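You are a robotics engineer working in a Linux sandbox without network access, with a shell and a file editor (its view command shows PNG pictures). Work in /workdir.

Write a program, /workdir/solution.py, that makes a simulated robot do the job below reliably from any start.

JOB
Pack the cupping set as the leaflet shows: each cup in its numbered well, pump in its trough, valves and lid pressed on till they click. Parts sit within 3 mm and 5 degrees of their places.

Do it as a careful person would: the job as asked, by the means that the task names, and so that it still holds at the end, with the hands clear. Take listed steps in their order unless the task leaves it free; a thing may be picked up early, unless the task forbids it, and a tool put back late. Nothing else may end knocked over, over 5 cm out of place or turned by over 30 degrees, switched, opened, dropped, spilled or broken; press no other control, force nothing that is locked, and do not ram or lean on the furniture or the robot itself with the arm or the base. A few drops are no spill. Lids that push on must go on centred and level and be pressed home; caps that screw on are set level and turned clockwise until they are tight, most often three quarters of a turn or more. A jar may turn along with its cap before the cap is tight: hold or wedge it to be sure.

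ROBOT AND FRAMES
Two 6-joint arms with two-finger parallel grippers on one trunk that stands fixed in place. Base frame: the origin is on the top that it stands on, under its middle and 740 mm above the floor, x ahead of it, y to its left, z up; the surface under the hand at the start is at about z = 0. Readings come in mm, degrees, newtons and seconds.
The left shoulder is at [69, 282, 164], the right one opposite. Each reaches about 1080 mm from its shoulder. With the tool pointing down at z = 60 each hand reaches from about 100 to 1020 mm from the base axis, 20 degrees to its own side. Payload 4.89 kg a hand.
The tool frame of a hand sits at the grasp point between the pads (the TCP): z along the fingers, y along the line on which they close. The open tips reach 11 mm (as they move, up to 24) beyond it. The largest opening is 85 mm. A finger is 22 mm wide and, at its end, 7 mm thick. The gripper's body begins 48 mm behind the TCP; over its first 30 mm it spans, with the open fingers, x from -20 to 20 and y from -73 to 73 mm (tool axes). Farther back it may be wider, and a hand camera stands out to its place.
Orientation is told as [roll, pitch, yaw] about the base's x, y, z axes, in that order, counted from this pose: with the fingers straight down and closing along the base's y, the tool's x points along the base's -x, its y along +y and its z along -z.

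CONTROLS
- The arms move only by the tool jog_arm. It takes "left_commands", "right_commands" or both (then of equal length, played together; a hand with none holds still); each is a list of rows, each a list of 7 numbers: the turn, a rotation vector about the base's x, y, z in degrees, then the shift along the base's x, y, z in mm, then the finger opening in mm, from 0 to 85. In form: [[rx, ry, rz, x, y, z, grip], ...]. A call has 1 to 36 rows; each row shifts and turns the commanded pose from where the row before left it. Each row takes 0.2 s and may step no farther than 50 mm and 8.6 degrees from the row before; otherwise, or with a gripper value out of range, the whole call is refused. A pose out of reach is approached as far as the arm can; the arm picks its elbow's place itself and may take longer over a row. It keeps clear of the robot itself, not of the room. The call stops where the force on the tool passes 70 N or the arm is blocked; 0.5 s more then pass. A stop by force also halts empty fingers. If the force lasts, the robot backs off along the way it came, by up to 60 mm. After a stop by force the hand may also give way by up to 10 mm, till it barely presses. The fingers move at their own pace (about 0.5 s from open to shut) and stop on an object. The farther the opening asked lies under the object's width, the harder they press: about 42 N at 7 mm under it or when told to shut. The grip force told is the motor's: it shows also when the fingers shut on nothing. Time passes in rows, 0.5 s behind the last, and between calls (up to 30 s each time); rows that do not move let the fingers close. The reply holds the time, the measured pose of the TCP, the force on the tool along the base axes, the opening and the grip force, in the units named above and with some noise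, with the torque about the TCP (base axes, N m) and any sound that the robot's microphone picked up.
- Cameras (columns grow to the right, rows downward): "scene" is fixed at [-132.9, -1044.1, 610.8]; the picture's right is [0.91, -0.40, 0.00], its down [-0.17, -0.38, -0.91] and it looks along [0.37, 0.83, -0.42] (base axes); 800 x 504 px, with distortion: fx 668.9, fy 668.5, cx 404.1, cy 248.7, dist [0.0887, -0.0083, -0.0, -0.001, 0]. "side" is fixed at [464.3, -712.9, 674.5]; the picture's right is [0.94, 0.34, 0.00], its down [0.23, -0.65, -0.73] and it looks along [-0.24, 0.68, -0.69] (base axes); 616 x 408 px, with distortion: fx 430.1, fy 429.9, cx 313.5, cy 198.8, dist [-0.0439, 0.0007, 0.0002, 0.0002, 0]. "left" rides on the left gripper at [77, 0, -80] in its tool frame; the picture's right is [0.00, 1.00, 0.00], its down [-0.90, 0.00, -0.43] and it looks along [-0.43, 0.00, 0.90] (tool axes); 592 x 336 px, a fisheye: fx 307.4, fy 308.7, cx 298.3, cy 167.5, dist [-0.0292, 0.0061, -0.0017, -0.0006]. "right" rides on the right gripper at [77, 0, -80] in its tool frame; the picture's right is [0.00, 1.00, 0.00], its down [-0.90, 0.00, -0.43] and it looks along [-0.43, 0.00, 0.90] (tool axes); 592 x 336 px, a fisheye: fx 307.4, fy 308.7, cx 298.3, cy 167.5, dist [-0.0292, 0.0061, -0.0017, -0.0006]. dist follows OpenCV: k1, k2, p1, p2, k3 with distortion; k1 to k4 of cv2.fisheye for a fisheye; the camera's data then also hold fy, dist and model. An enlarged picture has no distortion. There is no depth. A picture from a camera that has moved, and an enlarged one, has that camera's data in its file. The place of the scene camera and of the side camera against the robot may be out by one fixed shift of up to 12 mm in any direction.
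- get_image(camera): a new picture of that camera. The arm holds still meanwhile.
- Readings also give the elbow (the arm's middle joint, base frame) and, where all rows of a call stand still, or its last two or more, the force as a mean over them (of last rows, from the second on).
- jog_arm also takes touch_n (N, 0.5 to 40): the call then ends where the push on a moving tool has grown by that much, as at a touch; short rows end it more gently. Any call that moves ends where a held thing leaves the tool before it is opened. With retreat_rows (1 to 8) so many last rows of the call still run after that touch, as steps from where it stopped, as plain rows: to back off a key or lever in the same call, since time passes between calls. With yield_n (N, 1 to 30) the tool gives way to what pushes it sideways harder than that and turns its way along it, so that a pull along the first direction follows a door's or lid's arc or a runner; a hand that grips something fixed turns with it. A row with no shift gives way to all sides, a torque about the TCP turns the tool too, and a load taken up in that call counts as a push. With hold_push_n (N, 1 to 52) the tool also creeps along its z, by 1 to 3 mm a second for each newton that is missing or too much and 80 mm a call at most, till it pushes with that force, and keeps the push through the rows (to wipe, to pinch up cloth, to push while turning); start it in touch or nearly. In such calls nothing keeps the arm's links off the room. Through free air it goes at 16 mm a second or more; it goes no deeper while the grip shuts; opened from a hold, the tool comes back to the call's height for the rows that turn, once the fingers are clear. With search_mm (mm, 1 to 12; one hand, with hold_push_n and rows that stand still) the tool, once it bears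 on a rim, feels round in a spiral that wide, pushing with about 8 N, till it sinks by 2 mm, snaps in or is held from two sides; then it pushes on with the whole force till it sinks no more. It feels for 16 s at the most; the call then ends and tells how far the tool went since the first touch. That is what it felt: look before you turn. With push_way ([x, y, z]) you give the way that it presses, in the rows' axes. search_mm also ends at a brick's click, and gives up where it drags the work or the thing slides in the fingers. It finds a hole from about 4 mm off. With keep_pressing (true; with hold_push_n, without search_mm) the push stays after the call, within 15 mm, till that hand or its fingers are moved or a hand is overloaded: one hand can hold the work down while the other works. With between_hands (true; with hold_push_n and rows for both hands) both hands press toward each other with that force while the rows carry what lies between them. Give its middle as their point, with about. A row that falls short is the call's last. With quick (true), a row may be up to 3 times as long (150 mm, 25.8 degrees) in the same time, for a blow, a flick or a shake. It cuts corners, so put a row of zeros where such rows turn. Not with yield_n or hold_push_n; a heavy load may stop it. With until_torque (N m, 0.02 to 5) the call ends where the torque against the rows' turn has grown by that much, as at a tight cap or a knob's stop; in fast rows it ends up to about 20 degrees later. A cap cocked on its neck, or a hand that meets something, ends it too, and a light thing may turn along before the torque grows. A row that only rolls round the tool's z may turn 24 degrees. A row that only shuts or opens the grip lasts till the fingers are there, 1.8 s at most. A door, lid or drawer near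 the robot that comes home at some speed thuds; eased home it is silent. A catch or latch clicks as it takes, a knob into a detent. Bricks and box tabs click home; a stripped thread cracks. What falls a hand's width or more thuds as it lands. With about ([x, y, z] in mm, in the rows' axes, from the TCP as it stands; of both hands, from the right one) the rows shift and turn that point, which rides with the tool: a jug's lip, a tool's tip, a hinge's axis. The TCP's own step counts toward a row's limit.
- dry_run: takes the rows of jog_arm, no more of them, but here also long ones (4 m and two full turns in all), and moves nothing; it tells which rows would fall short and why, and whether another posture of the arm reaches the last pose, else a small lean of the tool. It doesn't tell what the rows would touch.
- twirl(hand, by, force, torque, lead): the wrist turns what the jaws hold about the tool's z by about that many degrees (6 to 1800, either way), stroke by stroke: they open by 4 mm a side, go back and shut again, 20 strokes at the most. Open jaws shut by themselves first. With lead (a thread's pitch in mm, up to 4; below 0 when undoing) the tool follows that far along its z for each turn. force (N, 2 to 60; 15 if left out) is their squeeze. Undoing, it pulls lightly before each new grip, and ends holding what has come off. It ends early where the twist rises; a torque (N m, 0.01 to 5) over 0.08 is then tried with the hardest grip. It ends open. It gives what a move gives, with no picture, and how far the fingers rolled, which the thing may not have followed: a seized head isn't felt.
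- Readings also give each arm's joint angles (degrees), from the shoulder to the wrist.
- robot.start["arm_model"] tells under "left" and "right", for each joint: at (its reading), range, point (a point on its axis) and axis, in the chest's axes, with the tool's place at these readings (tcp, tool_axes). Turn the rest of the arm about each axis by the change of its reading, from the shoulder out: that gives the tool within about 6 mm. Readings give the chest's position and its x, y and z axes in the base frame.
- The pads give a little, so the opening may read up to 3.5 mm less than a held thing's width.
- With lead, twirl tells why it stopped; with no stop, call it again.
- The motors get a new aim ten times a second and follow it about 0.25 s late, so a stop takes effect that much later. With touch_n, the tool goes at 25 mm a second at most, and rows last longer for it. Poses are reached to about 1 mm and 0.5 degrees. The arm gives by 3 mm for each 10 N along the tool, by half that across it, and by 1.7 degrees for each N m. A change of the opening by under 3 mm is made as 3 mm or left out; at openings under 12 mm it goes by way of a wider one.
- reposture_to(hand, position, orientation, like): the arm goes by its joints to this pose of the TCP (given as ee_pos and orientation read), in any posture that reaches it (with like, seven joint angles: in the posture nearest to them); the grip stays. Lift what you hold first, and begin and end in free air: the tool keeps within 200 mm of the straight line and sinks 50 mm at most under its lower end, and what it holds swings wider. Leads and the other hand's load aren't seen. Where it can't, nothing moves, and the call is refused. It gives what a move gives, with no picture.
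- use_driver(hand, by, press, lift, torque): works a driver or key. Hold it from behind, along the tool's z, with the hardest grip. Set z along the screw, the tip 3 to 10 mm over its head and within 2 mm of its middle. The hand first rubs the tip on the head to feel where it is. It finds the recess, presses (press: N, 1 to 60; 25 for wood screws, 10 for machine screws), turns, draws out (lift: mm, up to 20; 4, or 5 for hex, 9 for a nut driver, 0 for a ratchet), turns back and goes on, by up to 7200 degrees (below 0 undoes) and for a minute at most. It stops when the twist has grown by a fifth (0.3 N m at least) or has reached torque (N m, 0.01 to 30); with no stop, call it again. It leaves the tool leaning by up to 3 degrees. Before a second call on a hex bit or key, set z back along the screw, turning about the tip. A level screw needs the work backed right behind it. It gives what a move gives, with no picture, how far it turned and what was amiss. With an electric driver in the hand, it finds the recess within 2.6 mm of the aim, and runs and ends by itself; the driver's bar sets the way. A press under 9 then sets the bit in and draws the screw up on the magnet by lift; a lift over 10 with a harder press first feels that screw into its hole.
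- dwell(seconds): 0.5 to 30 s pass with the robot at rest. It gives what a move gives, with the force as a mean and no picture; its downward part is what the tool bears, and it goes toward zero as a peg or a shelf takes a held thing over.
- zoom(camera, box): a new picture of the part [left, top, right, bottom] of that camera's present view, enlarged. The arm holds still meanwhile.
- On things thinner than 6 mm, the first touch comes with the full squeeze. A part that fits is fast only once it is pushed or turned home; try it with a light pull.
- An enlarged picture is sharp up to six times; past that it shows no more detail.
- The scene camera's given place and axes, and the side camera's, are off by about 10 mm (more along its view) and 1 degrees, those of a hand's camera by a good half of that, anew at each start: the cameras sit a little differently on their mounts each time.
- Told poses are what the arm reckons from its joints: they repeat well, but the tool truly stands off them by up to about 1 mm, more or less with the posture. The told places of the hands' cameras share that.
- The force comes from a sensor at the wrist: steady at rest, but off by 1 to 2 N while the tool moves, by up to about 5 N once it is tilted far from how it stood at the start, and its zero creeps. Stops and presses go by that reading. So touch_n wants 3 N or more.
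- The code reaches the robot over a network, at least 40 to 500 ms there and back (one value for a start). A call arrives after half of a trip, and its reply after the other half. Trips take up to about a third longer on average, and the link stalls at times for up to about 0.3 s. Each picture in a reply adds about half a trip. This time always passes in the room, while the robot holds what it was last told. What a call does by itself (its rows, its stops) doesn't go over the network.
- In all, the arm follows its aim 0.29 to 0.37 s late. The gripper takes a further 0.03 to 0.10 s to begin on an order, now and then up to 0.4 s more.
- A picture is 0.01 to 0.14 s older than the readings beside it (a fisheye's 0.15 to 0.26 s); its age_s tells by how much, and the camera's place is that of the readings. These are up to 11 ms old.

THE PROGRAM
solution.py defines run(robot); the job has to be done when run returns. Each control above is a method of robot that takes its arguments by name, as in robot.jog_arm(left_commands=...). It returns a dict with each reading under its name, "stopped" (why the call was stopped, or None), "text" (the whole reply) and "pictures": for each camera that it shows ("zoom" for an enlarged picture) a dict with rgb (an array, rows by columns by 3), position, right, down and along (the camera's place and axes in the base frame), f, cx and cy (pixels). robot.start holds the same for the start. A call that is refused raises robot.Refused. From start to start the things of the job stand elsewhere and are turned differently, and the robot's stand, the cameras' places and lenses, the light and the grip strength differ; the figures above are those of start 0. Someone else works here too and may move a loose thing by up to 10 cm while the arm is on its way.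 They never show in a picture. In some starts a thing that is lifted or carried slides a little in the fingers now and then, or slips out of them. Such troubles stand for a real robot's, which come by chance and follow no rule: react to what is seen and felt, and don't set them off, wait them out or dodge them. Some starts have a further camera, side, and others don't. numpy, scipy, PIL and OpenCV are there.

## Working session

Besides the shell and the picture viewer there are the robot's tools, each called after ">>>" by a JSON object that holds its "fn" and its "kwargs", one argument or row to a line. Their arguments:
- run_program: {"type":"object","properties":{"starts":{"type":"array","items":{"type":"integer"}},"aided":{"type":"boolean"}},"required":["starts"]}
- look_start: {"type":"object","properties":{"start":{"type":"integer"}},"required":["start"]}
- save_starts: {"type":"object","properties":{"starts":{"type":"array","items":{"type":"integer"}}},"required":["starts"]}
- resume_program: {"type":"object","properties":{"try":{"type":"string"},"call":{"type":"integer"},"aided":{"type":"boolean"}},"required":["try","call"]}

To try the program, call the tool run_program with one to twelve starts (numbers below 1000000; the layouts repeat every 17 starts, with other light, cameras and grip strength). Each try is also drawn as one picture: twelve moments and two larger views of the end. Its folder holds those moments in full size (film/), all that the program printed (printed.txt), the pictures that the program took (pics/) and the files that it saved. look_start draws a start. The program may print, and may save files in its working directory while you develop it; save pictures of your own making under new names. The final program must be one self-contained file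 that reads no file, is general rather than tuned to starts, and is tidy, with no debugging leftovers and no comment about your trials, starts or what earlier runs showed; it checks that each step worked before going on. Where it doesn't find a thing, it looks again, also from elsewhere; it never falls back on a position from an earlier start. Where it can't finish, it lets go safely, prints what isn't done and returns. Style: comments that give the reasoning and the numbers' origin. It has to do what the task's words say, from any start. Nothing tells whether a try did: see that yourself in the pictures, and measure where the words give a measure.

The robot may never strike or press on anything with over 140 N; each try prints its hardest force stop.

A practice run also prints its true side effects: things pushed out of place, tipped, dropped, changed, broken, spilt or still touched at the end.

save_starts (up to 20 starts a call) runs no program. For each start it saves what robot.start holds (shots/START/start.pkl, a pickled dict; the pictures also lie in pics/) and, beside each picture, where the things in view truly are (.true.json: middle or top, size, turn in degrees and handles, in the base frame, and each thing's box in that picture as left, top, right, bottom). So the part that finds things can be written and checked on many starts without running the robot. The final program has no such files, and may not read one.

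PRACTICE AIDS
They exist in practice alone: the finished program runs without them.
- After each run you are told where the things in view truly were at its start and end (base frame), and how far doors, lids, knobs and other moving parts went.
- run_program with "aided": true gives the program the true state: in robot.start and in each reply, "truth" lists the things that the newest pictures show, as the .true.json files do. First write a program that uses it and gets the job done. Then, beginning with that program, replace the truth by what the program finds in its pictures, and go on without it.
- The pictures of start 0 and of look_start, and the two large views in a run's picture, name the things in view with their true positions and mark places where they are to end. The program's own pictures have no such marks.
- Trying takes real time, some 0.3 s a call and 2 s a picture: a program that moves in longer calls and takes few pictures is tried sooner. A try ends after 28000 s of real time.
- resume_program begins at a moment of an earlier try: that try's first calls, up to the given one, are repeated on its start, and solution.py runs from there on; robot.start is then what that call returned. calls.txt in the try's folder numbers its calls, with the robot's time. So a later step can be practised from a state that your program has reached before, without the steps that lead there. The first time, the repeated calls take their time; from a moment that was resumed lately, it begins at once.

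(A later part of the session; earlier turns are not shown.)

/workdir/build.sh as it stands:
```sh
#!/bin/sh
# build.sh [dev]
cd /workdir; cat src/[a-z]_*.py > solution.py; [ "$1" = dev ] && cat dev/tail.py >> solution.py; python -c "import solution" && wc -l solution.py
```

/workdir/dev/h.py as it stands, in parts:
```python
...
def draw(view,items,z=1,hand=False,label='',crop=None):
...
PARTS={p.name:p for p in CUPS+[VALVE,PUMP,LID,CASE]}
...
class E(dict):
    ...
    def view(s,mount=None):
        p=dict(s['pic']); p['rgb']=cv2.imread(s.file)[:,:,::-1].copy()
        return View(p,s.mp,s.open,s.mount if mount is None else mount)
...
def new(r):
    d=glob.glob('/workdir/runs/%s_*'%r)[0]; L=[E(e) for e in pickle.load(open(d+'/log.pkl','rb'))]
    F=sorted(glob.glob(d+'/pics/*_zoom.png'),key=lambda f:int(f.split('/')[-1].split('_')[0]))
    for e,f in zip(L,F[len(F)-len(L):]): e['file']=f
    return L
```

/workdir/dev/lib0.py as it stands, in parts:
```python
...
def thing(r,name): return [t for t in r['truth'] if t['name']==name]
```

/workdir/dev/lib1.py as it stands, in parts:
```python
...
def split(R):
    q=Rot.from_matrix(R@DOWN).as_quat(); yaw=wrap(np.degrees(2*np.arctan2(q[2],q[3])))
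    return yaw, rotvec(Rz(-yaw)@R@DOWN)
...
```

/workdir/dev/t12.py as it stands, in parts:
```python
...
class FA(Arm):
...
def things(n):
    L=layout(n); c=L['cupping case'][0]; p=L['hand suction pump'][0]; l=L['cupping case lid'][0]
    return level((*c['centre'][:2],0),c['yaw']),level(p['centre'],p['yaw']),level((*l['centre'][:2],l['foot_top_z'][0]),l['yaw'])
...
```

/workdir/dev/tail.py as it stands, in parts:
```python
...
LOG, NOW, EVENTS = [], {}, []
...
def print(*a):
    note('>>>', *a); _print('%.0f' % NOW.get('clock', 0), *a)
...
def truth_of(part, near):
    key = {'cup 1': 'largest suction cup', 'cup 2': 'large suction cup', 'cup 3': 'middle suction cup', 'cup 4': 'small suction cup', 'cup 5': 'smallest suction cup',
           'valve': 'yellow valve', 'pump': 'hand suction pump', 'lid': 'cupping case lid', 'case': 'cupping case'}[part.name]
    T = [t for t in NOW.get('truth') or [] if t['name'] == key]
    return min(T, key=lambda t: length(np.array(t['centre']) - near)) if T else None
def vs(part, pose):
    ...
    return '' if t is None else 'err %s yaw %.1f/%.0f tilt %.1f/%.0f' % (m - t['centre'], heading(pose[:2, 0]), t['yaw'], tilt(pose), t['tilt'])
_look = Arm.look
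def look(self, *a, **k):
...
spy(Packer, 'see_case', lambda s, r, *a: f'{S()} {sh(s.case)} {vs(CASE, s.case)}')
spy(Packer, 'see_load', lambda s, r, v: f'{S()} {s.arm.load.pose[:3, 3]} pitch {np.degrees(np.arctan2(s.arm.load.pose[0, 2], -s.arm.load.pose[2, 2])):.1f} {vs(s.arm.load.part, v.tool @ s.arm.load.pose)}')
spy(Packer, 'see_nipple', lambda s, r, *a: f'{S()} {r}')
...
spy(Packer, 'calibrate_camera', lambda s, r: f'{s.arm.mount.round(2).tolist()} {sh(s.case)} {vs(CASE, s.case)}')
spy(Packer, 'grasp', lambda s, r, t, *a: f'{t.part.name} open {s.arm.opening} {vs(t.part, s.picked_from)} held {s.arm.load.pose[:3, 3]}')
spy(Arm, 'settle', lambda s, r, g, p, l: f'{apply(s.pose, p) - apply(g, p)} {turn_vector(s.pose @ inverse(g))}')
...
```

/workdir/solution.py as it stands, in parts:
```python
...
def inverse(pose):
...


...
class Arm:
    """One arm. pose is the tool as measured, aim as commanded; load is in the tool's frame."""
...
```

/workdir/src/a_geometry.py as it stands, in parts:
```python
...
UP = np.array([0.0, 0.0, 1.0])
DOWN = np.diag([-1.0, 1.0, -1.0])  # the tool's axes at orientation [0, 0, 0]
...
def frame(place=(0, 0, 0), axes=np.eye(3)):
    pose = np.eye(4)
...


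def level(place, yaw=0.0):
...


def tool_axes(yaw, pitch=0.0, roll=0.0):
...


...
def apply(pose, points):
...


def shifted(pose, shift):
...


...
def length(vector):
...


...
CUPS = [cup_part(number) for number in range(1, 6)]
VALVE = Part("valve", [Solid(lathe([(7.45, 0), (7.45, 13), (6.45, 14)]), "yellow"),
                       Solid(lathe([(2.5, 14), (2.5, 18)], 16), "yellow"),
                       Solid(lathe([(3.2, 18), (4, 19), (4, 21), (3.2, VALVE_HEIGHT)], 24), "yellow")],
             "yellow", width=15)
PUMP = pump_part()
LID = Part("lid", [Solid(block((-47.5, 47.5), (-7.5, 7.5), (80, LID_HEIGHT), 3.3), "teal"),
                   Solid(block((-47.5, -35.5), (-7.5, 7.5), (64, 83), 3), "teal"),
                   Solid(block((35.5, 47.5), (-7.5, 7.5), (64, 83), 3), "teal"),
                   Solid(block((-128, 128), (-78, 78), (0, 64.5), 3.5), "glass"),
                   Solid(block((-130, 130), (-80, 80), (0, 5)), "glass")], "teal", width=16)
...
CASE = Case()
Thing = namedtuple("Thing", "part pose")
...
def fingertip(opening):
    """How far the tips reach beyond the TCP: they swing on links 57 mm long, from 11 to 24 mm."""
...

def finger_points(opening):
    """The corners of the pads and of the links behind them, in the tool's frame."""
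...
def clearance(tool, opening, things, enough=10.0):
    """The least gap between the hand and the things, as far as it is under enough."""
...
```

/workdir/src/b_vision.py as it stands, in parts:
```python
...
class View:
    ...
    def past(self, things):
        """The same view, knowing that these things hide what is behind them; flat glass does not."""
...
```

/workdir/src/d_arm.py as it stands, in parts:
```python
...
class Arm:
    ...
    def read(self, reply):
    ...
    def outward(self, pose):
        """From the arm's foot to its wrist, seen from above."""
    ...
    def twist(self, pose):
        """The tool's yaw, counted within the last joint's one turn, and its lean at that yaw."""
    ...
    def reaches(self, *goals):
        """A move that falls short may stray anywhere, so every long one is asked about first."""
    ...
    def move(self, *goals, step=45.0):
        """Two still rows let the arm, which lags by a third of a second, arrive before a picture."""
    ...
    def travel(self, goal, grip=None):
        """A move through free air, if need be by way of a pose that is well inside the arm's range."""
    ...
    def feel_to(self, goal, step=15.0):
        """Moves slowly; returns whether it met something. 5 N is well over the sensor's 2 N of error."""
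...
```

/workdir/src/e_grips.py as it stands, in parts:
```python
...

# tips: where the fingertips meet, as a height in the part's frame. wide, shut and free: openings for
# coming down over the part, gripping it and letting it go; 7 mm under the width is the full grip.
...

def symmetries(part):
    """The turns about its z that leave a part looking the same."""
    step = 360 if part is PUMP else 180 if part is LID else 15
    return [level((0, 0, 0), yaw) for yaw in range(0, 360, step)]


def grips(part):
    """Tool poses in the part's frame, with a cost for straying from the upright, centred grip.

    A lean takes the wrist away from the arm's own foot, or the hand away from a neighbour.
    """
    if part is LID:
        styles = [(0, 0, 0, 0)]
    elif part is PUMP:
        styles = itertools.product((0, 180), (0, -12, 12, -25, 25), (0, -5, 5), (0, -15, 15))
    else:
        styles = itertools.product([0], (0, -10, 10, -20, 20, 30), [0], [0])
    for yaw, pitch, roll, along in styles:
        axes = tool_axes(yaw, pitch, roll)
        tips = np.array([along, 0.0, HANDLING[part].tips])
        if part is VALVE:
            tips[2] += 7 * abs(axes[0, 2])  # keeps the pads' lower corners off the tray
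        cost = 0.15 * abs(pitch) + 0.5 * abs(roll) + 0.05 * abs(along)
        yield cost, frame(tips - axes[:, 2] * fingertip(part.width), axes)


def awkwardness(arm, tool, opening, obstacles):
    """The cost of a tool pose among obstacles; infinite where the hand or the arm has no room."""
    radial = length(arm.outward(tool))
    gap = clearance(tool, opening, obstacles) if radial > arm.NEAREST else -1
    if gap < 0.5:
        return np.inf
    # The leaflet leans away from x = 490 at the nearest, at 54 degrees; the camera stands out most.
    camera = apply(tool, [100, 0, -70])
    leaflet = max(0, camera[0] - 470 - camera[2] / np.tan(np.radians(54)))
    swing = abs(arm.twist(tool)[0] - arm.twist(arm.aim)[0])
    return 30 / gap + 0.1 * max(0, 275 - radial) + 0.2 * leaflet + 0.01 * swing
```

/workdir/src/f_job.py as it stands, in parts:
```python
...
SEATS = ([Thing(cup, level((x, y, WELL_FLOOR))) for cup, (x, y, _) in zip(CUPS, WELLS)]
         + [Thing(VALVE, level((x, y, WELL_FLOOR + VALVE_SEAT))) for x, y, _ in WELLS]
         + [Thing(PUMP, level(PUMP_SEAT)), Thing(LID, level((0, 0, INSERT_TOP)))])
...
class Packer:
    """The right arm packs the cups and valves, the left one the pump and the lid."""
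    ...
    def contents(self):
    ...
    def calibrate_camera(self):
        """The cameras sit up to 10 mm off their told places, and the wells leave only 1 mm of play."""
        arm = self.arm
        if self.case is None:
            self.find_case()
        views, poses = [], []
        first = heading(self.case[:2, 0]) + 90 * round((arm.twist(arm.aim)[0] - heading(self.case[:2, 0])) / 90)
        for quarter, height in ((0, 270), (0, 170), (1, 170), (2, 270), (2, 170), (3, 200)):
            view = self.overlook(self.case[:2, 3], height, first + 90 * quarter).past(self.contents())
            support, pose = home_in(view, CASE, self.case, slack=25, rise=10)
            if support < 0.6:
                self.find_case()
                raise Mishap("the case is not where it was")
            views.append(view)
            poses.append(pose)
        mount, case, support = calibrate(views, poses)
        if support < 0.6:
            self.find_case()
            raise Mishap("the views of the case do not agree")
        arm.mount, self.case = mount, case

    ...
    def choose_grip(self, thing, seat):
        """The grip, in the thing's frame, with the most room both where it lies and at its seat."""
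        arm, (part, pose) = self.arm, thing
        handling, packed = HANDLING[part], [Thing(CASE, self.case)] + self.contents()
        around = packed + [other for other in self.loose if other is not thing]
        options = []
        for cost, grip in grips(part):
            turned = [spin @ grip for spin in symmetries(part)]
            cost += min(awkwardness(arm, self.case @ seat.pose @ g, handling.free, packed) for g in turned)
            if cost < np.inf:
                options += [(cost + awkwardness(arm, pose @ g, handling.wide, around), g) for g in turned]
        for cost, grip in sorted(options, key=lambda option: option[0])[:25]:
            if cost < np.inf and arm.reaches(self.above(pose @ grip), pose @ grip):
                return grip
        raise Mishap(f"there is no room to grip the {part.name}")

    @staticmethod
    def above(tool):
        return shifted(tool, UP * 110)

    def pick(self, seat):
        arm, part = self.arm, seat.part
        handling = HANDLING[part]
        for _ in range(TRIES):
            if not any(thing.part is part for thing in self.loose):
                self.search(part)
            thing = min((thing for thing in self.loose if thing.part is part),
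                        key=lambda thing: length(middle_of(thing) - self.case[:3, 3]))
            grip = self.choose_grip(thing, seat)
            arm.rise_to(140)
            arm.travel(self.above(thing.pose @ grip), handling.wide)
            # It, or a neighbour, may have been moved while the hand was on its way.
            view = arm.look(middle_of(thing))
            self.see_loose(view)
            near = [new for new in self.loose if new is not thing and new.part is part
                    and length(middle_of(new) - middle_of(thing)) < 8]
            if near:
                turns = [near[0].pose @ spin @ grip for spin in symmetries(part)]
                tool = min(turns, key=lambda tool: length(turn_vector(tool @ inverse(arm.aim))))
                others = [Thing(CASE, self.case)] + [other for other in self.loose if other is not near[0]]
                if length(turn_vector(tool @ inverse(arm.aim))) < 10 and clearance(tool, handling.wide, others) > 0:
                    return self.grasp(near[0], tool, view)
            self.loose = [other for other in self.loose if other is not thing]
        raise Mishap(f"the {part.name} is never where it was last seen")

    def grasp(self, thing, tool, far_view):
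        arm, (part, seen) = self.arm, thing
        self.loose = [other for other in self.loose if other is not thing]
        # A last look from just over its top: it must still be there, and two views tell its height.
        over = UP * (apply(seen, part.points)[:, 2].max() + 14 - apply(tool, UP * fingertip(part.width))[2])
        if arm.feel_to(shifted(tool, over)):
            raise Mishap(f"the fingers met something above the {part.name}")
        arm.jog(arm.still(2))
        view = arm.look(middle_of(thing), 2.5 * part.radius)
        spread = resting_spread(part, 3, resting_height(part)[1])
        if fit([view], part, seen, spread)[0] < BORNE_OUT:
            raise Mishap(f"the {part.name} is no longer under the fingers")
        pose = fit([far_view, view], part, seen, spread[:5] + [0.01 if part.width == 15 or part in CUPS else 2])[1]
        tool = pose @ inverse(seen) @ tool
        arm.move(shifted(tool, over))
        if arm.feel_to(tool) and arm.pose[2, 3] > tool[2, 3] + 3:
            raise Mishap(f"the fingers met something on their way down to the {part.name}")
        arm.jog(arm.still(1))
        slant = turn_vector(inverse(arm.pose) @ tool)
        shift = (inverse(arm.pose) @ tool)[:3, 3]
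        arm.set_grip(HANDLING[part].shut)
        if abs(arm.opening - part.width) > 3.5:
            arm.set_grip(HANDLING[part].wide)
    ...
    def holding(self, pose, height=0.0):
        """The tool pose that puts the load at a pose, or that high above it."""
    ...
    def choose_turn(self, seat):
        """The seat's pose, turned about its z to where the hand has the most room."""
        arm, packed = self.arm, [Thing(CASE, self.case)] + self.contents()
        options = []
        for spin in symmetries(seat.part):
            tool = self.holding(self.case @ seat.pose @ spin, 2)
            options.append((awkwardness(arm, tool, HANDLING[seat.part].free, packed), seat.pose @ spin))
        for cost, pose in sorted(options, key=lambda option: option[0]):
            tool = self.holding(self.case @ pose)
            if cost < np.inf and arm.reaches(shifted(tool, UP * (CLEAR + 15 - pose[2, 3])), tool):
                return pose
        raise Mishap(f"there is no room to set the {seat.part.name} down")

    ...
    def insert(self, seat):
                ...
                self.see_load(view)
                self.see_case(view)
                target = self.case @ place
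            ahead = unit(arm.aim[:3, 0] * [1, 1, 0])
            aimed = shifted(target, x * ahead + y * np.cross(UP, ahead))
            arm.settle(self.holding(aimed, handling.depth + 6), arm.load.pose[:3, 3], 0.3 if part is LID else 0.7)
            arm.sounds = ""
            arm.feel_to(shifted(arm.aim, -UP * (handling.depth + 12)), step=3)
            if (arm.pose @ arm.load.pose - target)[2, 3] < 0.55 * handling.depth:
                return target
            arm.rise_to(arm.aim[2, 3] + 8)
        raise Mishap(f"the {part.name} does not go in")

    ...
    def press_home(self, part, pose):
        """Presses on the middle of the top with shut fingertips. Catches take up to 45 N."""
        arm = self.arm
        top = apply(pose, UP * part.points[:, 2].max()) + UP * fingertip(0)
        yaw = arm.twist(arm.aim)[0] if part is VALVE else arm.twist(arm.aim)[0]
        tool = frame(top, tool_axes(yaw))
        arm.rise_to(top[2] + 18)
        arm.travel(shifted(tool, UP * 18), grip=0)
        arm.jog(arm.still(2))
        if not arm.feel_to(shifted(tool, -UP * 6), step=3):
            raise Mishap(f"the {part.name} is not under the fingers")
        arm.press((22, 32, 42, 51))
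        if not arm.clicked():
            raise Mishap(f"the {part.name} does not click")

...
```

```bash
cd /workdir; python - <<'EOF'
import re
p='src/e_grips.py'; s=open(p).read()
a=s.index('# tips: where'); b=s.index('def symmetries')
s=s[:a]+'''# tips: the height in the part's frame to which the pads' lowest corner comes. wide, shut and free:
# openings for coming down over the part, gripping it and letting it go; 7 mm under the width is the
# full grip. depth: how far it sinks from the rim of its place to its seat; play: how far over the seat
# it may stop and yet be in. hover: its height for the last look, which must show the place under it.
Handling = namedtuple("Handling", "tips wide shut free depth play hover")
HANDLING = {VALVE: Handling(2.5, 31, 5, 27, 8, 4.5, 36), PUMP: Handling(-8, 40, 18, 36, 9, 7, 26),
            LID: Handling(79, 40, 0, 40, 8, 4.5, 18),
            **{cup: Handling(30, cup.width + 16, cup.width - 8, cup.width + 6, 20, 11, 34) for cup in CUPS}}


'''+s[b:]
a=s.index('    if part is LID:\n        styles'); b=s.index('def awkwardness')
s=s[:a]+'''    if part is LID:
        styles = [(0, 0, 0, 0)]
    elif part is PUMP:
        styles = itertools.product((0, 180), (0, -12, 12, -25, 25, 33, 40), (0, -6, 6, -12, 12, -20, 20),
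                                   (0, -12, 12, -25, 25))
    else:
        styles = itertools.product([0], (0, -10, 10, -20, 20, 30, 40), [0], [0])
    pads = np.vstack(finger_points(part.width)[:2]) - UP * fingertip(part.width)
    for yaw, pitch, roll, along in styles:
        axes = tool_axes(yaw, pitch, roll)
        # How far back the tips must stay for their corners; they have to pass the barrel's widest.
        back = (HANDLING[part].tips - (pads @ axes[2]).min()) / -axes[2, 2]
        if part is PUMP:
            tips = np.array([along, 0, 0]) - axes[:, 2] * min(back, -1.5)
        else:
            tips = UP * back * -axes[2, 2]
        cost = 0.15 * abs(pitch) + 0.4 * abs(roll) + 0.1 * abs(along)
        yield cost, frame(tips - axes[:, 2] * fingertip(part.width), axes)


'''+s[b:]
s=s.replace("0.1 * max(0, 275 - radial)","0.2 * max(0, 280 - radial)")
open(p,'w').write(s)
p='src/f_job.py'; s=open(p).read()
s=s.replace('''            cost += min(awkwardness(arm, self.case @ seat.pose @ g, handling.free, packed) for g in turned)
            if cost < np.inf:
                options += [(cost + awkwardness(arm, pose @ g, handling.wide, around), g) for g in turned]
        for cost, grip in sorted(options, key=lambda option: option[0])[:25]:
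            if cost < np.inf and arm.reaches(self.above(pose @ grip), pose @ grip):
                return grip
''','''            here = [awkwardness(arm, pose @ g, handling.wide, around) for g in turned]
            if min(here) < np.inf:
                cost += min(awkwardness(arm, target @ g, handling.free, packed) for g in turned)
                options += [(cost + more, g) for more, g in zip(here, turned)]
        for cost, grip in sorted(options, key=lambda option: option[0])[:80]:
            tool = pose @ grip
            if cost < np.inf and arm.reaches(drawn_back(tool, 110), tool, shifted(tool, UP * 110)):
                return grip
''')
s=s.replace('''        options = []
        for cost, grip in grips(part):''','''        target, options = shifted(self.case @ seat.pose, UP * (handling.play - 1) * (part is PUMP)), []
        for cost, grip in grips(part):''')
s=s.replace('''    @staticmethod
    def above(tool):
        return shifted(tool, UP * 110)

''','')
s=s.replace("arm.travel(self.above(thing.pose @ grip), handling.wide)","arm.travel(drawn_back(thing.pose @ grip, 110), handling.wide)")
s=s.replace('''        over = UP * (apply(seen, part.points)[:, 2].max() + 14 - apply(tool, UP * fingertip(part.width))[2])
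        if arm.feel_to(shifted(tool, over)):''','''        over = apply(seen, part.points)[:, 2].max() + 14 - apply(tool, UP * fingertip(part.width))[2]
        if arm.feel_to(drawn_back(tool, over)):''')
s=s.replace("arm.move(shifted(tool, over))","arm.move(drawn_back(tool, over))")
s=s.replace("tool = self.holding(self.case @ seat.pose @ spin, 2)","tool = self.holding(self.case @ seat.pose @ spin, 8 if seat.part is PUMP else 2)")
s=s.replace("[2, 3] < 0.55 * handling.depth:","[2, 3] < handling.play:")
s=s.replace('''        if support < 0.6:
            guesses''','''        if support < 0.45:
            guesses''')
s=s.replace('''        yaw = arm.twist(arm.aim)[0] if part is VALVE else arm.twist(arm.aim)[0]
        tool = frame(top, tool_axes(yaw))''','''        tool = frame(top, tool_axes(arm.twist(arm.aim)[0]))''')
open(p,'w').write(s)
p='src/e_grips.py'; s=open(p).read()
s=s.replace('''def awkwardness''','''def drawn_back(tool, rise):
    """The tool drawn back along its fingers until it is that much higher."""
    return shifted(tool, tool[:3, 2] * rise / tool[2, 2])


def awkwardness''')
open(p,'w').write(s)
EOF
cat > dev/t13.py <<'EOF'
exec(open('/workdir/dev/t12.py').read().split("if __name__")[0])
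arm=FA('left'); arm.reaches=lambda *a:True
P=Packer.__new__(Packer); P.arm=arm; P.packed=SEATS[:10]
for n in range(17):
    case,pump,lid=things(n); P.case=case; P.loose=[Thing(PUMP,pump),Thing(LID,lid)]
    t0=time.time()
    try:
        g=P.choose_grip(P.loose[0],SEATS[10]); t=pump@g; s=case@SEATS[10].pose@g
        e=Rotation.from_matrix(g[:3,:3]@DOWN).as_euler('xyz',degrees=True)
        print(n,e.round(0),apply(g,UP*fingertip(28)).round(1),'rad %.0f %.0f'%(length(arm.outward(t)),length(arm.outward(s))),'gap %.1f %.1f'%(clearance(t,40,P.loose[1:]),clearance(s,36,P.contents())),'%.1fs'%(time.time()-t0))
    except Mishap as m: print(n,m)
EOF
python dev/t13.py
```

```text
0 [  0. -25.   0.] [-10.4   0.   -3.4] rad 277 342 gap 10.0 10.0 1.3s
1 [ 0. 40.  0.] [24.   0.  -1.1] rad 278 542 gap 10.0 4.2 0.2s
2 [ 0. 33.  0.] [23.7  0.  -2. ] rad 281 488 gap 10.0 10.0 0.9s
3 [  0.  12. 180.] [ 1.2 -0.  -5.7] rad 302 384 gap 10.0 10.0 1.7s
4 [  0.  12. 180.] [ 1.2 -0.  -5.7] rad 277 433 gap 10.0 10.0 1.5s
5 [ 0. 25.  0.] [-1.6  0.  -3.4] rad 279 555 gap 10.0 10.0 1.3s
6 [  0. -25.   0.] [-10.4   0.   -3.4] rad 274 398 gap 10.0 10.0 1.1s
7 [  0.  40. 180.] [ 1.  -0.  -1.1] rad 276 384 gap 10.0 8.5 1.1s
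8 [  0.  25. 180.] [ 1.6 -0.  -3.4] rad 290 608 gap 10.0 10.0 1.3s
9 [ 0. 25.  0.] [-1.6  0.  -3.4] rad 283 500 gap 5.9 10.0 1.2s
10 [0. 0. 0.] [ 0.  0. -8.] rad 274 571 gap 10.0 10.0 1.8s
11 [ 0. 25.  0.] [-1.6  0.  -3.4] rad 278 581 gap 10.0 10.0 1.4s
12 [ 0. 25.  0.] [-1.6  0.  -3.4] rad 313 643 gap 10.0 10.0 1.1s
13 [ 0. 33.  0.] [10.7  0.  -2. ] rad 281 388 gap 10.0 10.0 1.2s
14 [  0.   0. 180.] [12.  0. -8.] rad 279 544 gap 10.0 10.0 1.5s
15 [  0.   0. 180.] [ 0.  0. -8.] rad 277 535 gap 10.0 10.0 1.8s
16 [ 0. 25.  0.] [-1.6  0.  -3.4] rad 280 527 gap 5.3 10.0 0.8s
```

```bash
cd /workdir; sed -i 's/Handling(30, cup.width/Handling(31, cup.width/' src/e_grips.py; python - <<'EOF'
p='/workdir/dev/tail.py'; s=open(p).read()
s=s.replace("""{vs(s.arm.load.part, v.tool @ s.arm.load.pose)}')""","""{vs(s.arm.load.part, v.tool @ s.arm.load.pose)} {inhand(s.arm.load, v.tool)}')""")
s=s.replace("_look = Arm.look","""def inhand(load, tool):
    t = truth_of(load.part, apply(tool @ load.pose, load.part.middle))
    return '' if t is None else 'moved %s' % (apply(inverse(tool), t['centre']) - NOW['held'])
_look = Arm.look""")
s=s.replace("lambda s, r, t, *a: f'{t.part.name} open","lambda s, r, t, *a: NOW.update(held=apply(s.arm.load.pose, t.part.middle)) or f'{t.part.name} open")
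open(p,'w').write(s)
EOF
./build.sh dev; echo "del SEATS[:10]" >> solution.py
```

```text
1312 solution.py
```

>>> {"fn": "run_program", "kwargs": {
  "starts": [1,0,7,3],
  "aided": true
}}

```text
start 1: the program ran to its end; ended at 131 s after 92 calls; force stops 0; side effects: cup pump is still touched; picture: runs/021_start1/film.png
truly, at the start (base frame, mm): cupping case middle [258.0, 98.0, 17.0], turned -30.0 degrees; largest suction cup middle [380.0, -323.0, 36.0], turned -103.0 degrees; large suction cup middle [416.0, -168.0, 36.0], turned -103.0 degrees; middle suction cup middle [305.0, -270.0, 36.0], turned -103.0 degrees; small suction cup middle [403.0, -247.0, 36.0], turned -103.0 degrees; smallest suction cup middle [333.0, -174.0, 36.0], turned -103.0 degrees; hand suction pump middle [184.0, 371.0, 14.0], turned -87.0 degrees; yellow valve middle [244.0, -115.0, 15.0], turned 77.0 degrees; yellow valve middle [233.0, -160.0, 15.0], turned 77.0 degrees; yellow valve middle [223.0, -204.0, 15.0], turned 77.0 degrees; yellow valve middle [212.0, -249.0, 15.0], turned 77.0 degrees; yellow valve middle [202.0, -294.0, 15.0], turned 77.0 degrees; cupping case lid middle [421.0, 398.0, 62.0], turned -91.0 degrees; black pump tray middle [366.0, 399.0, 7.0], turned -91.0 degrees; cupping set leaflet middle [634.0, 98.0, 133.0], turned -90.0 degrees; black cupping tray middle [306.0, -224.0, 6.0], turned -103.0 degrees
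truly, at the end (base frame, mm): cupping case middle [258.0, 98.0, 17.0], turned -30.0 degrees; largest suction cup middle [380.0, -323.0, 36.0], turned -103.0 degrees; large suction cup middle [416.0, -168.0, 36.0], turned -103.0 degrees; middle suction cup middle [305.0, -270.0, 36.0], turned -103.0 degrees; small suction cup middle [403.0, -247.0, 36.0], turned -103.0 degrees; smallest suction cup middle [333.0, -174.0, 36.0], turned -103.0 degrees; hand suction pump middle [217.0, 75.0, 184.0], turned -31.0 degrees; yellow valve middle [244.0, -115.0, 15.0], turned 77.0 degrees; yellow valve middle [233.0, -160.0, 15.0], turned 77.0 degrees; yellow valve middle [223.0, -204.0, 15.0], turned 77.0 degrees; yellow valve middle [212.0, -249.0, 15.0], turned 77.0 degrees; yellow valve middle [202.0, -294.0, 15.0], turned 77.0 degrees; cupping case lid middle [421.0, 398.0, 62.0], turned -91.0 degrees; yellow t-shirt middle [293.0, -521.0, 32.0], its own corners (two of the hem, then the upper outer ends) [[214.0, -525.0, 1.0], [286.0, -517.0, 1.0], [342.0, -619.0, 1.0], [238.0, -444.0, 1.0]], the middle of its top edge [377.0, -544.0, 5.0], 20% lying open; black cupping tray middle [306.0, -224.0, 6.0], turned -103.0 degrees; cupping set leaflet middle [634.0, 98.0, 133.0], turned -90.0 degrees
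106 the pump cannot be made out in the fingers; trying again
111 the pump cannot be made out in the fingers; trying again
115 the pump cannot be made out in the fingers; trying again
120 the pump cannot be made out in the fingers; trying again
124 the pump cannot be made out in the fingers; trying again
129 the pump cannot be made out in the fingers; trying again
131 Not finished (a step failed again and again). Still to pack: pump, lid.

start 0: the program ran to its end; ended at 219 s after 121 calls; force stops 0; side effects: none; picture: runs/021_start0/film.png
truly, at the start (base frame, mm): cupping case middle [282.0, 50.0, 17.0], turned -27.0 degrees; largest suction cup middle [387.0, -381.0, 36.0], turned -107.0 degrees; large suction cup middle [433.0, -228.0, 36.0], turned -107.0 degrees; middle suction cup middle [316.0, -323.0, 36.0], turned -107.0 degrees; small suction cup middle [415.0, -306.0, 36.0], turned -107.0 degrees; smallest suction cup middle [349.0, -229.0, 36.0], turned -107.0 degrees; hand suction pump middle [273.0, 325.0, 18.0], turned 73.0 degrees; yellow valve middle [264.0, -165.0, 15.0], turned 73.0 degrees; yellow valve middle [251.0, -209.0, 15.0], turned 73.0 degrees; yellow valve middle [238.0, -253.0, 15.0], turned 73.0 degrees; yellow valve middle [225.0, -297.0, 15.0], turned 73.0 degrees; yellow valve middle [211.0, -341.0, 15.0], turned 73.0 degrees; cupping case lid middle [421.0, 365.0, 62.0], turned -92.0 degrees; cupping set leaflet middle [635.0, 40.0, 133.0], turned -90.0 degrees; black cupping tray middle [319.0, -277.0, 6.0], turned -107.0 degrees; black pump tray middle [367.0, 366.0, 7.0], turned -92.0 degrees
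truly, at the end (base frame, mm): cupping case middle [282.0, 50.0, 17.0], turned -27.0 degrees; largest suction cup middle [387.0, -381.0, 36.0], turned -107.0 degrees; large suction cup middle [433.0, -228.0, 36.0], turned -107.0 degrees; middle suction cup middle [316.0, -323.0, 36.0], turned -107.0 degrees; small suction cup middle [415.0, -306.0, 36.0], turned -107.0 degrees; smallest suction cup middle [349.0, -229.0, 36.0], turned -107.0 degrees; hand suction pump middle [235.0, 28.0, 31.0], turned -27.0 degrees; yellow valve middle [264.0, -165.0, 15.0], turned 73.0 degrees; yellow valve middle [251.0, -209.0, 15.0], turned 73.0 degrees; yellow valve middle [238.0, -253.0, 15.0], turned 73.0 degrees; yellow valve middle [225.0, -297.0, 15.0], turned 73.0 degrees; yellow valve middle [211.0, -341.0, 15.0], turned 73.0 degrees; cupping case lid middle [282.0, 50.0, 74.0], turned -27.0 degrees; yellow t-shirt middle [293.0, -571.0, 32.0], its own corners (two of the hem, then the upper outer ends) [[214.0, -575.0, 1.0], [286.0, -567.0, 1.0], [342.0, -669.0, 1.0], [238.0, -494.0, 1.0]], the middle of its top edge [377.0, -594.0, 5.0], 20% lying open; pink towel middle [310.0, 681.0, 17.0], its own corners [[334.0, 695.0, 3.0], [239.0, 767.0, 4.0], [253.0, 540.0, 3.0], [443.0, 613.0, 5.0]], 43% lying open; black pump tray middle [367.0, 366.0, 7.0], turned -92.0 degrees
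219 The cupping set is packed.

start 7: the program ran to its end; ended at 172 s after 120 calls; force stops 0; side effects: none; picture: runs/021_start7/film.png
truly, at the start (base frame, mm): cupping case middle [349.0, 21.0, 17.0], turned -18.0 degrees; largest suction cup middle [411.0, -355.0, 36.0], turned -89.0 degrees; large suction cup middle [408.0, -195.0, 36.0], turned -89.0 degrees; middle suction cup middle [325.0, -321.0, 36.0], turned -89.0 degrees; small suction cup middle [415.0, -275.0, 36.0], turned -89.0 degrees; smallest suction cup middle [329.0, -221.0, 36.0], turned -89.0 degrees; hand suction pump middle [255.0, 353.0, 18.0], turned -113.0 degrees; yellow valve middle [228.0, -186.0, 15.0], turned 91.0 degrees; yellow valve middle [229.0, -232.0, 15.0], turned 91.0 degrees; yellow valve middle [230.0, -278.0, 15.0], turned 91.0 degrees; yellow valve middle [230.0, -324.0, 15.0], turned 91.0 degrees; yellow valve middle [231.0, -370.0, 15.0], turned 91.0 degrees; cupping case lid middle [478.0, 378.0, 60.0], turned 169.0 degrees; cupping set leaflet middle [628.0, -35.0, 133.0], turned -89.0 degrees; black cupping tray middle [315.0, -276.0, 6.0], turned -89.0 degrees; black pump tray middle [353.0, 355.0, 7.0], turned -91.0 degrees
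truly, at the end (base frame, mm): cupping case middle [349.0, 21.0, 17.0], turned -18.0 degrees; largest suction cup middle [411.0, -355.0, 36.0], turned -89.0 degrees; large suction cup middle [408.0, -195.0, 36.0], turned -89.0 degrees; middle suction cup middle [325.0, -321.0, 36.0], turned -89.0 degrees; small suction cup middle [415.0, -275.0, 36.0], turned -89.0 degrees; smallest suction cup middle [329.0, -221.0, 36.0], turned -89.0 degrees; hand suction pump middle [305.0, -7.0, 31.0], turned -19.0 degrees; yellow valve middle [228.0, -186.0, 15.0], turned 91.0 degrees; yellow valve middle [229.0, -232.0, 15.0], turned 91.0 degrees; yellow valve middle [230.0, -278.0, 15.0], turned 91.0 degrees; yellow valve middle [230.0, -324.0, 15.0], turned 91.0 degrees; yellow valve middle [231.0, -370.0, 15.0], turned 91.0 degrees; cupping case lid middle [349.0, 21.0, 74.0], turned 162.0 degrees; yellow t-shirt middle [293.0, -571.0, 32.0], its own corners (two of the hem, then the upper outer ends) [[214.0, -575.0, 1.0], [286.0, -567.0, 1.0], [342.0, -669.0, 1.0], [238.0, -494.0, 1.0]], the middle of its top edge [377.0, -594.0, 5.0], 20% lying open; pink towel middle [310.0, 681.0, 17.0], its own corners [[334.0, 695.0, 3.0], [239.0, 767.0, 4.0], [253.0, 540.0, 3.0], [443.0, 613.0, 5.0]], 43% lying open; black pump tray middle [353.0, 355.0, 7.0], turned -91.0 degrees
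172 The cupping set is packed.

start 3: the program ran to its end; ended at 187 s after 130 calls; force stops 0; side effects: none; picture: runs/021_start3/film.png
truly, at the start (base frame, mm): cupping case middle [333.0, 230.0, 17.0], turned -176.0 degrees; largest suction cup middle [379.0, -177.0, 36.0], turned -93.0 degrees; large suction cup middle [388.0, -17.0, 36.0], turned -93.0 degrees; middle suction cup middle [296.0, -137.0, 36.0], turned -93.0 degrees; small suction cup middle [388.0, -97.0, 36.0], turned -93.0 degrees; smallest suction cup middle [307.0, -37.0, 36.0], turned -93.0 degrees; hand suction pump middle [268.0, 573.0, 18.0], turned -105.0 degrees; yellow valve middle [209.0, 5.0, 15.0], turned 87.0 degrees; yellow valve middle [206.0, -40.0, 15.0], turned 87.0 degrees; yellow valve middle [204.0, -86.0, 15.0], turned 87.0 degrees; yellow valve middle [201.0, -132.0, 15.0], turned 87.0 degrees; yellow valve middle [198.0, -178.0, 15.0], turned 87.0 degrees; cupping case lid middle [441.0, 529.0, 59.0], turned -88.0 degrees; black pump tray middle [355.0, 545.0, 7.0], turned -90.0 degrees; cupping set leaflet middle [635.0, 240.0, 133.0], turned -90.0 degrees; black cupping tray middle [288.0, -91.0, 6.0], turned -93.0 degrees
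truly, at the end (base frame, mm): cupping case middle [333.0, 230.0, 17.0], turned -176.0 degrees; largest suction cup middle [379.0, -177.0, 36.0], turned -93.0 degrees; large suction cup middle [388.0, -17.0, 36.0], turned -93.0 degrees; middle suction cup middle [296.0, -137.0, 36.0], turned -93.0 degrees; small suction cup middle [388.0, -97.0, 36.0], turned -93.0 degrees; smallest suction cup middle [307.0, -37.0, 36.0], turned -93.0 degrees; hand suction pump middle [362.0, 272.0, 31.0], turned -175.0 degrees; yellow valve middle [209.0, 5.0, 15.0], turned 87.0 degrees; yellow valve middle [206.0, -40.0, 15.0], turned 87.0 degrees; yellow valve middle [204.0, -86.0, 15.0], turned 87.0 degrees; yellow valve middle [201.0, -132.0, 15.0], turned 87.0 degrees; yellow valve middle [198.0, -178.0, 15.0], turned 87.0 degrees; cupping case lid middle [333.0, 230.0, 74.0], turned -176.0 degrees; black pump tray middle [355.0, 545.0, 7.0], turned -90.0 degrees; yellow t-shirt middle [293.0, -371.0, 32.0], its own corners (two of the hem, then the upper outer ends) [[214.0, -375.0, 1.0], [286.0, -367.0, 1.0], [342.0, -469.0, 1.0], [238.0, -294.0, 1.0]], the middle of its top edge [377.0, -394.0, 5.0], 20% lying open
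187 The cupping set is packed.
```

```bash
cd /workdir; for s in 1 0 7 3; do echo == $s; grep -vE 'overlook|calibrate_camera/' runs/021_start$s/events.txt | cut -c1-170 | tail -n +3 | head -34; done
```

```text
== 1
  80.5    see_loose l(422,398) p(183,371)
  86.0 pic 14 #54 pack/pick [189.7 239.1 141.9 -87.3  40.3]
  86.0    see_loose p(183,371) l(422,398)
  93.7 pic 15 #57 pick/grasp [186.9 307.3  59.9 -86.8  39.8]
 102.9    grasp pump open 27.9 err [-0.5 -0.2 -0.6] yaw -87.1/-87 tilt 0.4/0 held [18.8 -0.  38.4]
 106.1 pic 16 #66 pack/insert [244.3  59.3 136.4 -30.3  40.1]
 106.1 >>> the pump cannot be made out in the fingers; trying again
 110.6 pic 17 #71 pack/insert [244.7  58.9 136.4 -30.5  40.1]
 110.6 >>> the pump cannot be made out in the fingers; trying again
 115.1 pic 18 #76 pack/insert [244.2  59.4 136.3 -30.5  40.1]
 115.1 >>> the pump cannot be made out in the fingers; trying again
 119.6 pic 19 #81 pack/insert [244.2  59.1 136.7 -30.5  40.1]
 119.6 >>> the pump cannot be made out in the fingers; trying again
 124.1 pic 20 #86 pack/insert [244.4  59.1 136.3 -30.5  40.1]
 124.1 >>> the pump cannot be made out in the fingers; trying again
 128.6 pic 21 #91 pack/insert [244.5  58.9 136.7 -30.5  40.1]
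 128.6 >>> the pump cannot be made out in the fingers; trying again
 131.0 >>> Not finished (a step failed again and again). Still to pack: pump, lid.
== 0
  91.9    see_loose l(421,366) p(273,326) p(232,183)
  97.8 pic 14 #54 pack/pick [ 234.8  195.4  143.6 -105.3    0.3]
  97.8    see_loose l(421,366) p(273,326) p(232,183)
 103.1 pic 15 #58 pack/pick [ 248.   246.5  146.6 -107.1   32.9]
 103.1    see_loose p(274,325) l(421,366)
 111.0 pic 16 #61 pick/grasp [ 264.6  294.8   66.1 -107.    32.9]
 121.2    grasp pump open 27.6 err [ 0.4  0.1 -0.3] yaw 72.9/73 tilt 0.1/0 held [-0.1 -0.  21.8]
 126.0 pic 17 #70 pack/insert [225.1  34.4 137.2 153.   33. ]
 126.0    see_load s0.77 [-0.6 -0.1 22.9] pitch 32.4 err [ 0.8  0.  -1.3] yaw -27.0/-27 tilt 0.0/0 moved [-0.3  0.3 -0.4]
 126.0    see_case s0.98 [282.9  50.8   0.  -26.6   0. ] err [0.9 0.8 0. ] yaw -26.6/-27 tilt 0.0/0
 132.4 pic 18 #74 pack/insert [225.7  34.7  77.2 153.5  32.4]
 132.4    see_load s0.79 [-0.5 -0.2 22.9] pitch 32.8 err [ 0.4  0.5 -1.4] yaw -26.5/-27 tilt 0.0/1 moved [ 0.3  0.5 -0.2]
 132.4    see_case s0.97 [282.8  50.7   0.  -26.6   0. ] err [0.8 0.7 0. ] yaw -26.6/-27 tilt 0.0/0
 135.6    settle [-0.4  0.   0. ] [0.1 0.2 0.1]
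 138.0    feel_to touch z 32.6
 143.6 pic 19 #80 persist/pack [225.6  34.4 165.  153.5  32.6]
 143.6    see_case s0.93 [282.8  51.    0.  -26.7   0. ] err [0.8 1.  0. ] yaw -26.7/-27 tilt 0.0/0
 143.6    sits s0.50 True
 150.3 pic 20 #84 pack/pick [419.4 364.8 228.4 -91.6   0.6]
 150.3    see_loose l(421,367)
 157.4 pic 21 #87 pick/grasp [421.2 365.3 150.1 -91.6   0.6]
 169.4    grasp lid open 16.1 err [0.7 1.1 0.6] yaw 88.3/-92 tilt 0.6/0 held [  0.3   0.  103.6]
 173.7 pic 22 #98 pack/insert [282.5  50.7 222.9 -26.6   0.1]
 173.7    see_load s0.83 [  0.1  -0.1 103.5] pitch 0.2 err [-0.8  0.9  0.9] yaw 153.4/-27 tilt 1.0/1 moved [-1.1 -0.4  0.8]
 173.7    see_case s0.90 [282.9  51.2   0.  -26.7   0. ] err [0.9 1.2 0. ] yaw -26.7/-27 tilt 0.0/0
 180.6 pic 23 #102 pack/insert [283.3  51.2 148.1 -26.5   0.1]
 180.6    see_load s0.88 [  0.1  -0.2 103.3] pitch 0.2 err [-1.1  1.4  1.3] yaw 153.4/-27 tilt 0.7/1 moved [-1.6 -0.8  1. ]
 180.6    see_case s0.91 [283.   51.    0.  -26.7   0. ] err [1. 1. 0.] yaw -26.7/-27 tilt 0.0/0
 191.6    settle [-0.1 -0.1  0.4] [-0.1  0.   0.1]
 193.6    feel_to touch z 29.4
 203.4    feel_to touch z 122.5
 208.6 #115 jog_arm None snap
 214.1 pic 24 #119 persist/pack [282.8  51.1 260.1 -26.7   0.1]
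 214.1    see_case s0.86 [282.8  51.3   0.  -26.7   0. ] err [0.8 1.3 0. ] yaw -26.7/-27 tilt 0.0/0
== 7
  72.7    see_loose l(478,378) p(255,354)
  72.7 dry left hand would fall short: row 13 (row 13: the arm would meet the robot's body; short by 46.0 mm and 0.0 degrees; no clear posture reaches the last pose from 
  72.7 dry left hand would fall short: row 13 (row 13: the arm would meet the robot's body; short by 8.0 mm and 0.0 degrees; no clear posture reaches the last pose from h
  77.3 pic 14 #56 pack/pick [ 292.2  403.   148.6 -112.6   25.8]
  77.3    see_loose p(254,352) l(478,378)
  83.8 pic 15 #59 pick/grasp [ 268.6  372.1   66.8 -113.2   25.8]
  91.9    grasp pump open 28.0 err [-0.6 -0.8 -1. ] yaw -113.2/-113 tilt 0.7/0 held [-0.1  0.  22.4]
  95.9 pic 16 #68 pack/insert [298.1  -3.3 139.  -17.7  25.6]
  95.9    see_load s0.68 [-0.4  0.2 22.6] pitch -25.0 err [ 1.8 -0.4 -0.3] yaw -18.6/-19 tilt 0.0/1 moved [ 1.2 -0.1 -0.8]
  95.9    see_case s0.97 [349.9  21.1   0.  -18.    0. ] err [0.9 0.1 0. ] yaw -18.0/-18 tilt 0.0/0
 100.9 pic 17 #72 pack/insert [298.8  -1.9  77.3 -17.2  25.6]
 100.9    see_load s0.73 [-0.4  0.2 22.6] pitch -25.0 err [ 1.6  0.1 -0.9] yaw -18.3/-18 tilt 1.3/1 moved [ 0.6 -0.5 -1.2]
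 100.9    see_case s0.94 [349.5  21.    0.  -18.    0. ] err [ 0.5 -0.   0. ] yaw -18.0/-18 tilt 0.0/0
 103.2    settle [-0.1  0.1  0.2] [-0.1  0.1  0.1]
 105.2    feel_to touch z 33.7
 109.9 pic 18 #78 persist/pack [298.5  -2.2 165.1 -16.5  25.6]
 109.9    see_case s0.99 [350.2  20.9   0.  -18.    0. ] err [ 1.2 -0.1  0. ] yaw -18.0/-18 tilt 0.0/0
 109.9    sits s0.86 True
 113.5 pic 19 #82 pack/pick [478.8 375.7 224.7 -11.5   0.9]
 113.5    see_loose l(478,379)
 119.5 pic 20 #85 pick/grasp [477.6 377.7 146.2 -11.5   0.9]
 129.2    grasp lid open 16.0 err [-0.5  1.2  0.4] yaw 168.5/169 tilt 0.7/1 held [  0.3   0.  103.3]
 132.2 pic 21 #96 pack/insert [349.7  20.6 222.5 -17.8   0.2]
 132.2    see_load s0.76 [  0.9   0.1 105.7] pitch -0.5 err [-0.5  0.7  1.3] yaw 161.9/162 tilt 0.7/0 moved [-0.3 -0.4  3.7]
 132.2    see_case s0.93 [349.5  20.9   0.  -18.    0. ] err [ 0.5 -0.1 -0. ] yaw -18.0/-18 tilt 0.0/0
 137.7 pic 22 #100 pack/insert [349.5  20.9 149.6 -17.8   0.6]
 137.7    see_load s0.82 [  0.8   0.1 108.1] pitch -0.4 err [-0.3  0.9  1. ] yaw 161.9/162 tilt 1.3/0 moved [-0.2 -0.6  5.8]
 137.7    see_case s0.95 [349.7  21.    0.  -18.    0. ] err [0.7 0.  0. ] yaw -18.0/-18 tilt 0.0/0
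 149.4    settle [-0.3  0.2  0.1] [-0.1 -0.1  0.1]
 151.3    feel_to touch z 29.2
 159.1    feel_to touch z 122.3
 163.7 #114 jog_arm None snap
 168.2 pic 23 #118 persist/pack [348.8  21.2 259.9 -17.7   0.2]
 168.2    see_case s0.86 [349.6  21.    0.  -18.    0. ] err [ 0.6 -0.  -0. ] yaw -18.0/-18 tilt 0.0/0
== 3
  79.9    see_loose 
  83.2    see_loose 
  87.4    see_loose l(439,530) p(267,573)
  91.5 pic 18 #66 pack/pick [ 274.   598.8  145.9 -105.2   11.9]
  91.5    see_loose p(268,573) l(439,530)
  97.4 pic 19 #69 pick/grasp [ 270.5  583.3   69.5 -105.2   12.4]
 105.3    grasp pump open 27.7 err [-0.2 -0.5 -0.5] yaw -105.3/-105 tilt 0.6/0 held [ 0.5  0.  19. ]
 108.3 pic 20 #78 pack/insert [ 365.   272.2  137.6 -175.8   11.8]
 108.3    see_load s0.73 [ 0.4  0.1 19. ] pitch -11.8 err [-0.4 -0.3 -0.1] yaw -175.8/-176 tilt 0.0/1 moved [ 0.4 -0.1 -0.2]
 108.3    see_case s0.95 [ 332.8  230.2    0.  -175.7    0. ] err [-0.2  0.2 -0. ] yaw -175.7/-176 tilt 0.0/0
 113.2 pic 21 #82 pack/insert [ 364.2  272.6   76.  -175.8   11.9]
 113.2    see_load s0.77 [ 0.5  0.1 18.8] pitch -11.8 err [-0.2  0.2 -0.5] yaw -175.8/-176 tilt 0.0/1 moved [ 0.1  0.3 -0.7]
 113.2    see_case s0.76 [ 332.6  230.1    0.  -175.7    0. ] err [-0.4  0.1  0. ] yaw -175.7/-176 tilt 0.0/0
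 115.5    settle [-0.3  0.   0.2] [-0.   0.1  0.1]
 117.6    feel_to touch z 32.5
 122.2 pic 22 #88 persist/pack [ 364.3  272.4  164.9 -175.5   11.9]
 122.2    see_case s0.89 [ 332.6  230.3    0.  -175.7    0. ] err [-0.4  0.3  0. ] yaw -175.7/-176 tilt 0.0/0
 122.2    sits s0.87 True
 126.2 pic 23 #92 pack/pick [452.7 522.1 226.7 -88.3   6. ]
 126.2    see_loose l(441,530)
 132.9 pic 24 #95 pick/grasp [445.8 525.8 147.2 -88.3   4.1]
 142.4    grasp lid open 15.8 err [-0.4  0.7  0.5] yaw 91.7/-88 tilt 4.7/5 held [  0.8   0.  103.4]
 146.1 pic 25 #106 pack/insert [ 332.3  230.   222.3 -175.8    0.5]
 146.1    see_load s0.57 [  1.7  -0.1 103.3] pitch -0.9 err [ 0.8 -0.2  0.4] yaw 4.2/-176 tilt 1.3/0 moved [-0.4 -0.2  0.4]
 146.1    see_case s0.76 [ 333.   230.5    0.  -175.7    0. ] err [-0.   0.5 -0. ] yaw -175.7/-176 tilt 0.0/0
 151.5 pic 26 #110 pack/insert [ 332.7  231.1  147.7 -175.7    1. ]
 151.5    see_load s0.62 [  1.6  -0.4 103.1] pitch -0.8 err [0.7 0.1 1.1] yaw 4.4/-176 tilt 0.0/1 moved [-0.3  0.   0.8]
 151.5    see_case s0.61 [ 332.6  230.3    0.  -175.7    0. ] err [-0.4  0.3  0. ] yaw -175.7/-176 tilt 0.0/0
 162.9    settle [-0.1  0.4 -0.3] [ 0.1 -0.   0.2]
 164.7    feel_to touch z 28.9
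 172.5    feel_to touch z 121.2
 177.0 #124 jog_arm None snap
 181.4 pic 27 #128 persist/pack [ 332.1  230.6  260.2 -175.7    0.1]
 181.4    see_case s0.78 [ 332.7  230.5    0.  -175.7    0. ] err [-0.3  0.5 -0. ] yaw -175.7/-176 tilt 0.0/0
```

```bash
cd /workdir; sed -i "s#d=glob.glob('/workdir/runs/%s_\*'%r)\[0\]; L=#d=glob.glob('/workdir/runs/%s'%r+('' if '_' in r else '_*'))[0]; L=#" dev/h.py; cat mont.py; cat > dev/t14.py <<'EOF'
exec(open('/workdir/dev/h.py').read())
ims=[]
L=new('021_start1')
for i in (14,15,16):
    e=L[i]; v=e.view()
    it=[Thing(PUMP,v.tool@e.load[1])] if e.load else [Thing(PARTS[n],p) for n,p in e.loose]+[Thing(PUMP,level((184,371,14),-87))]
    ims.append(draw(v,it,label=str(i)))
L=new('021_start0')
for i in (13,14):
    e=L[i]; v=e.view(); ims.append(draw(v,[Thing(PARTS[n],p) for n,p in L[14].loose],label=str(i)))
e=new('021_start3')[26]; v=e.view(); ims.append(draw(v.past([Thing(LID,v.tool@e.load[1])]),[Thing(LID,v.tool@e.load[1]),Thing(CASE,e.case)]))
ims=[cv2.resize(i,(592,592)) for i in ims]
cv2.imwrite('/workdir/view/a.png',np.vstack([np.hstack(ims[:3]),np.hstack(ims[3:])]))
EOF
python dev/t14.py
```

```text
import sys,cv2,numpy as np
def mont(files,out,cols=2,w=None):
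    ims=[cv2.imread(f) if isinstance(f,str) else f for f in files]
    if w: ims=[cv2.resize(i,(w,int(i.shape[0]*w/i.shape[1])),interpolation=cv2.INTER_AREA if w<i.shape[1] else cv2.INTER_CUBIC) for i in ims]
    H=max(i.shape[0] for i in ims);W=max(i.shape[1] for i in ims)
    rows=-(-len(ims)//cols)
    M=np.zeros((rows*H,cols*W,3),np.uint8)
    for k,i in enumerate(ims):
        r,c=divmod(k,cols);M[r*H:r*H+i.shape[0],c*W:c*W+i.shape[1]]=i
        if isinstance(files[k],str): cv2.putText(M,files[k].split('/')[-1][:-4],(c*W+4,r*H+14),0,.45,(0,255,0),1)
    cv2.imwrite(out,M)
if __name__=='__main__':
    mont(sys.argv[4:],sys.argv[1],int(sys.argv[2]),int(sys.argv[3]) or None)
```

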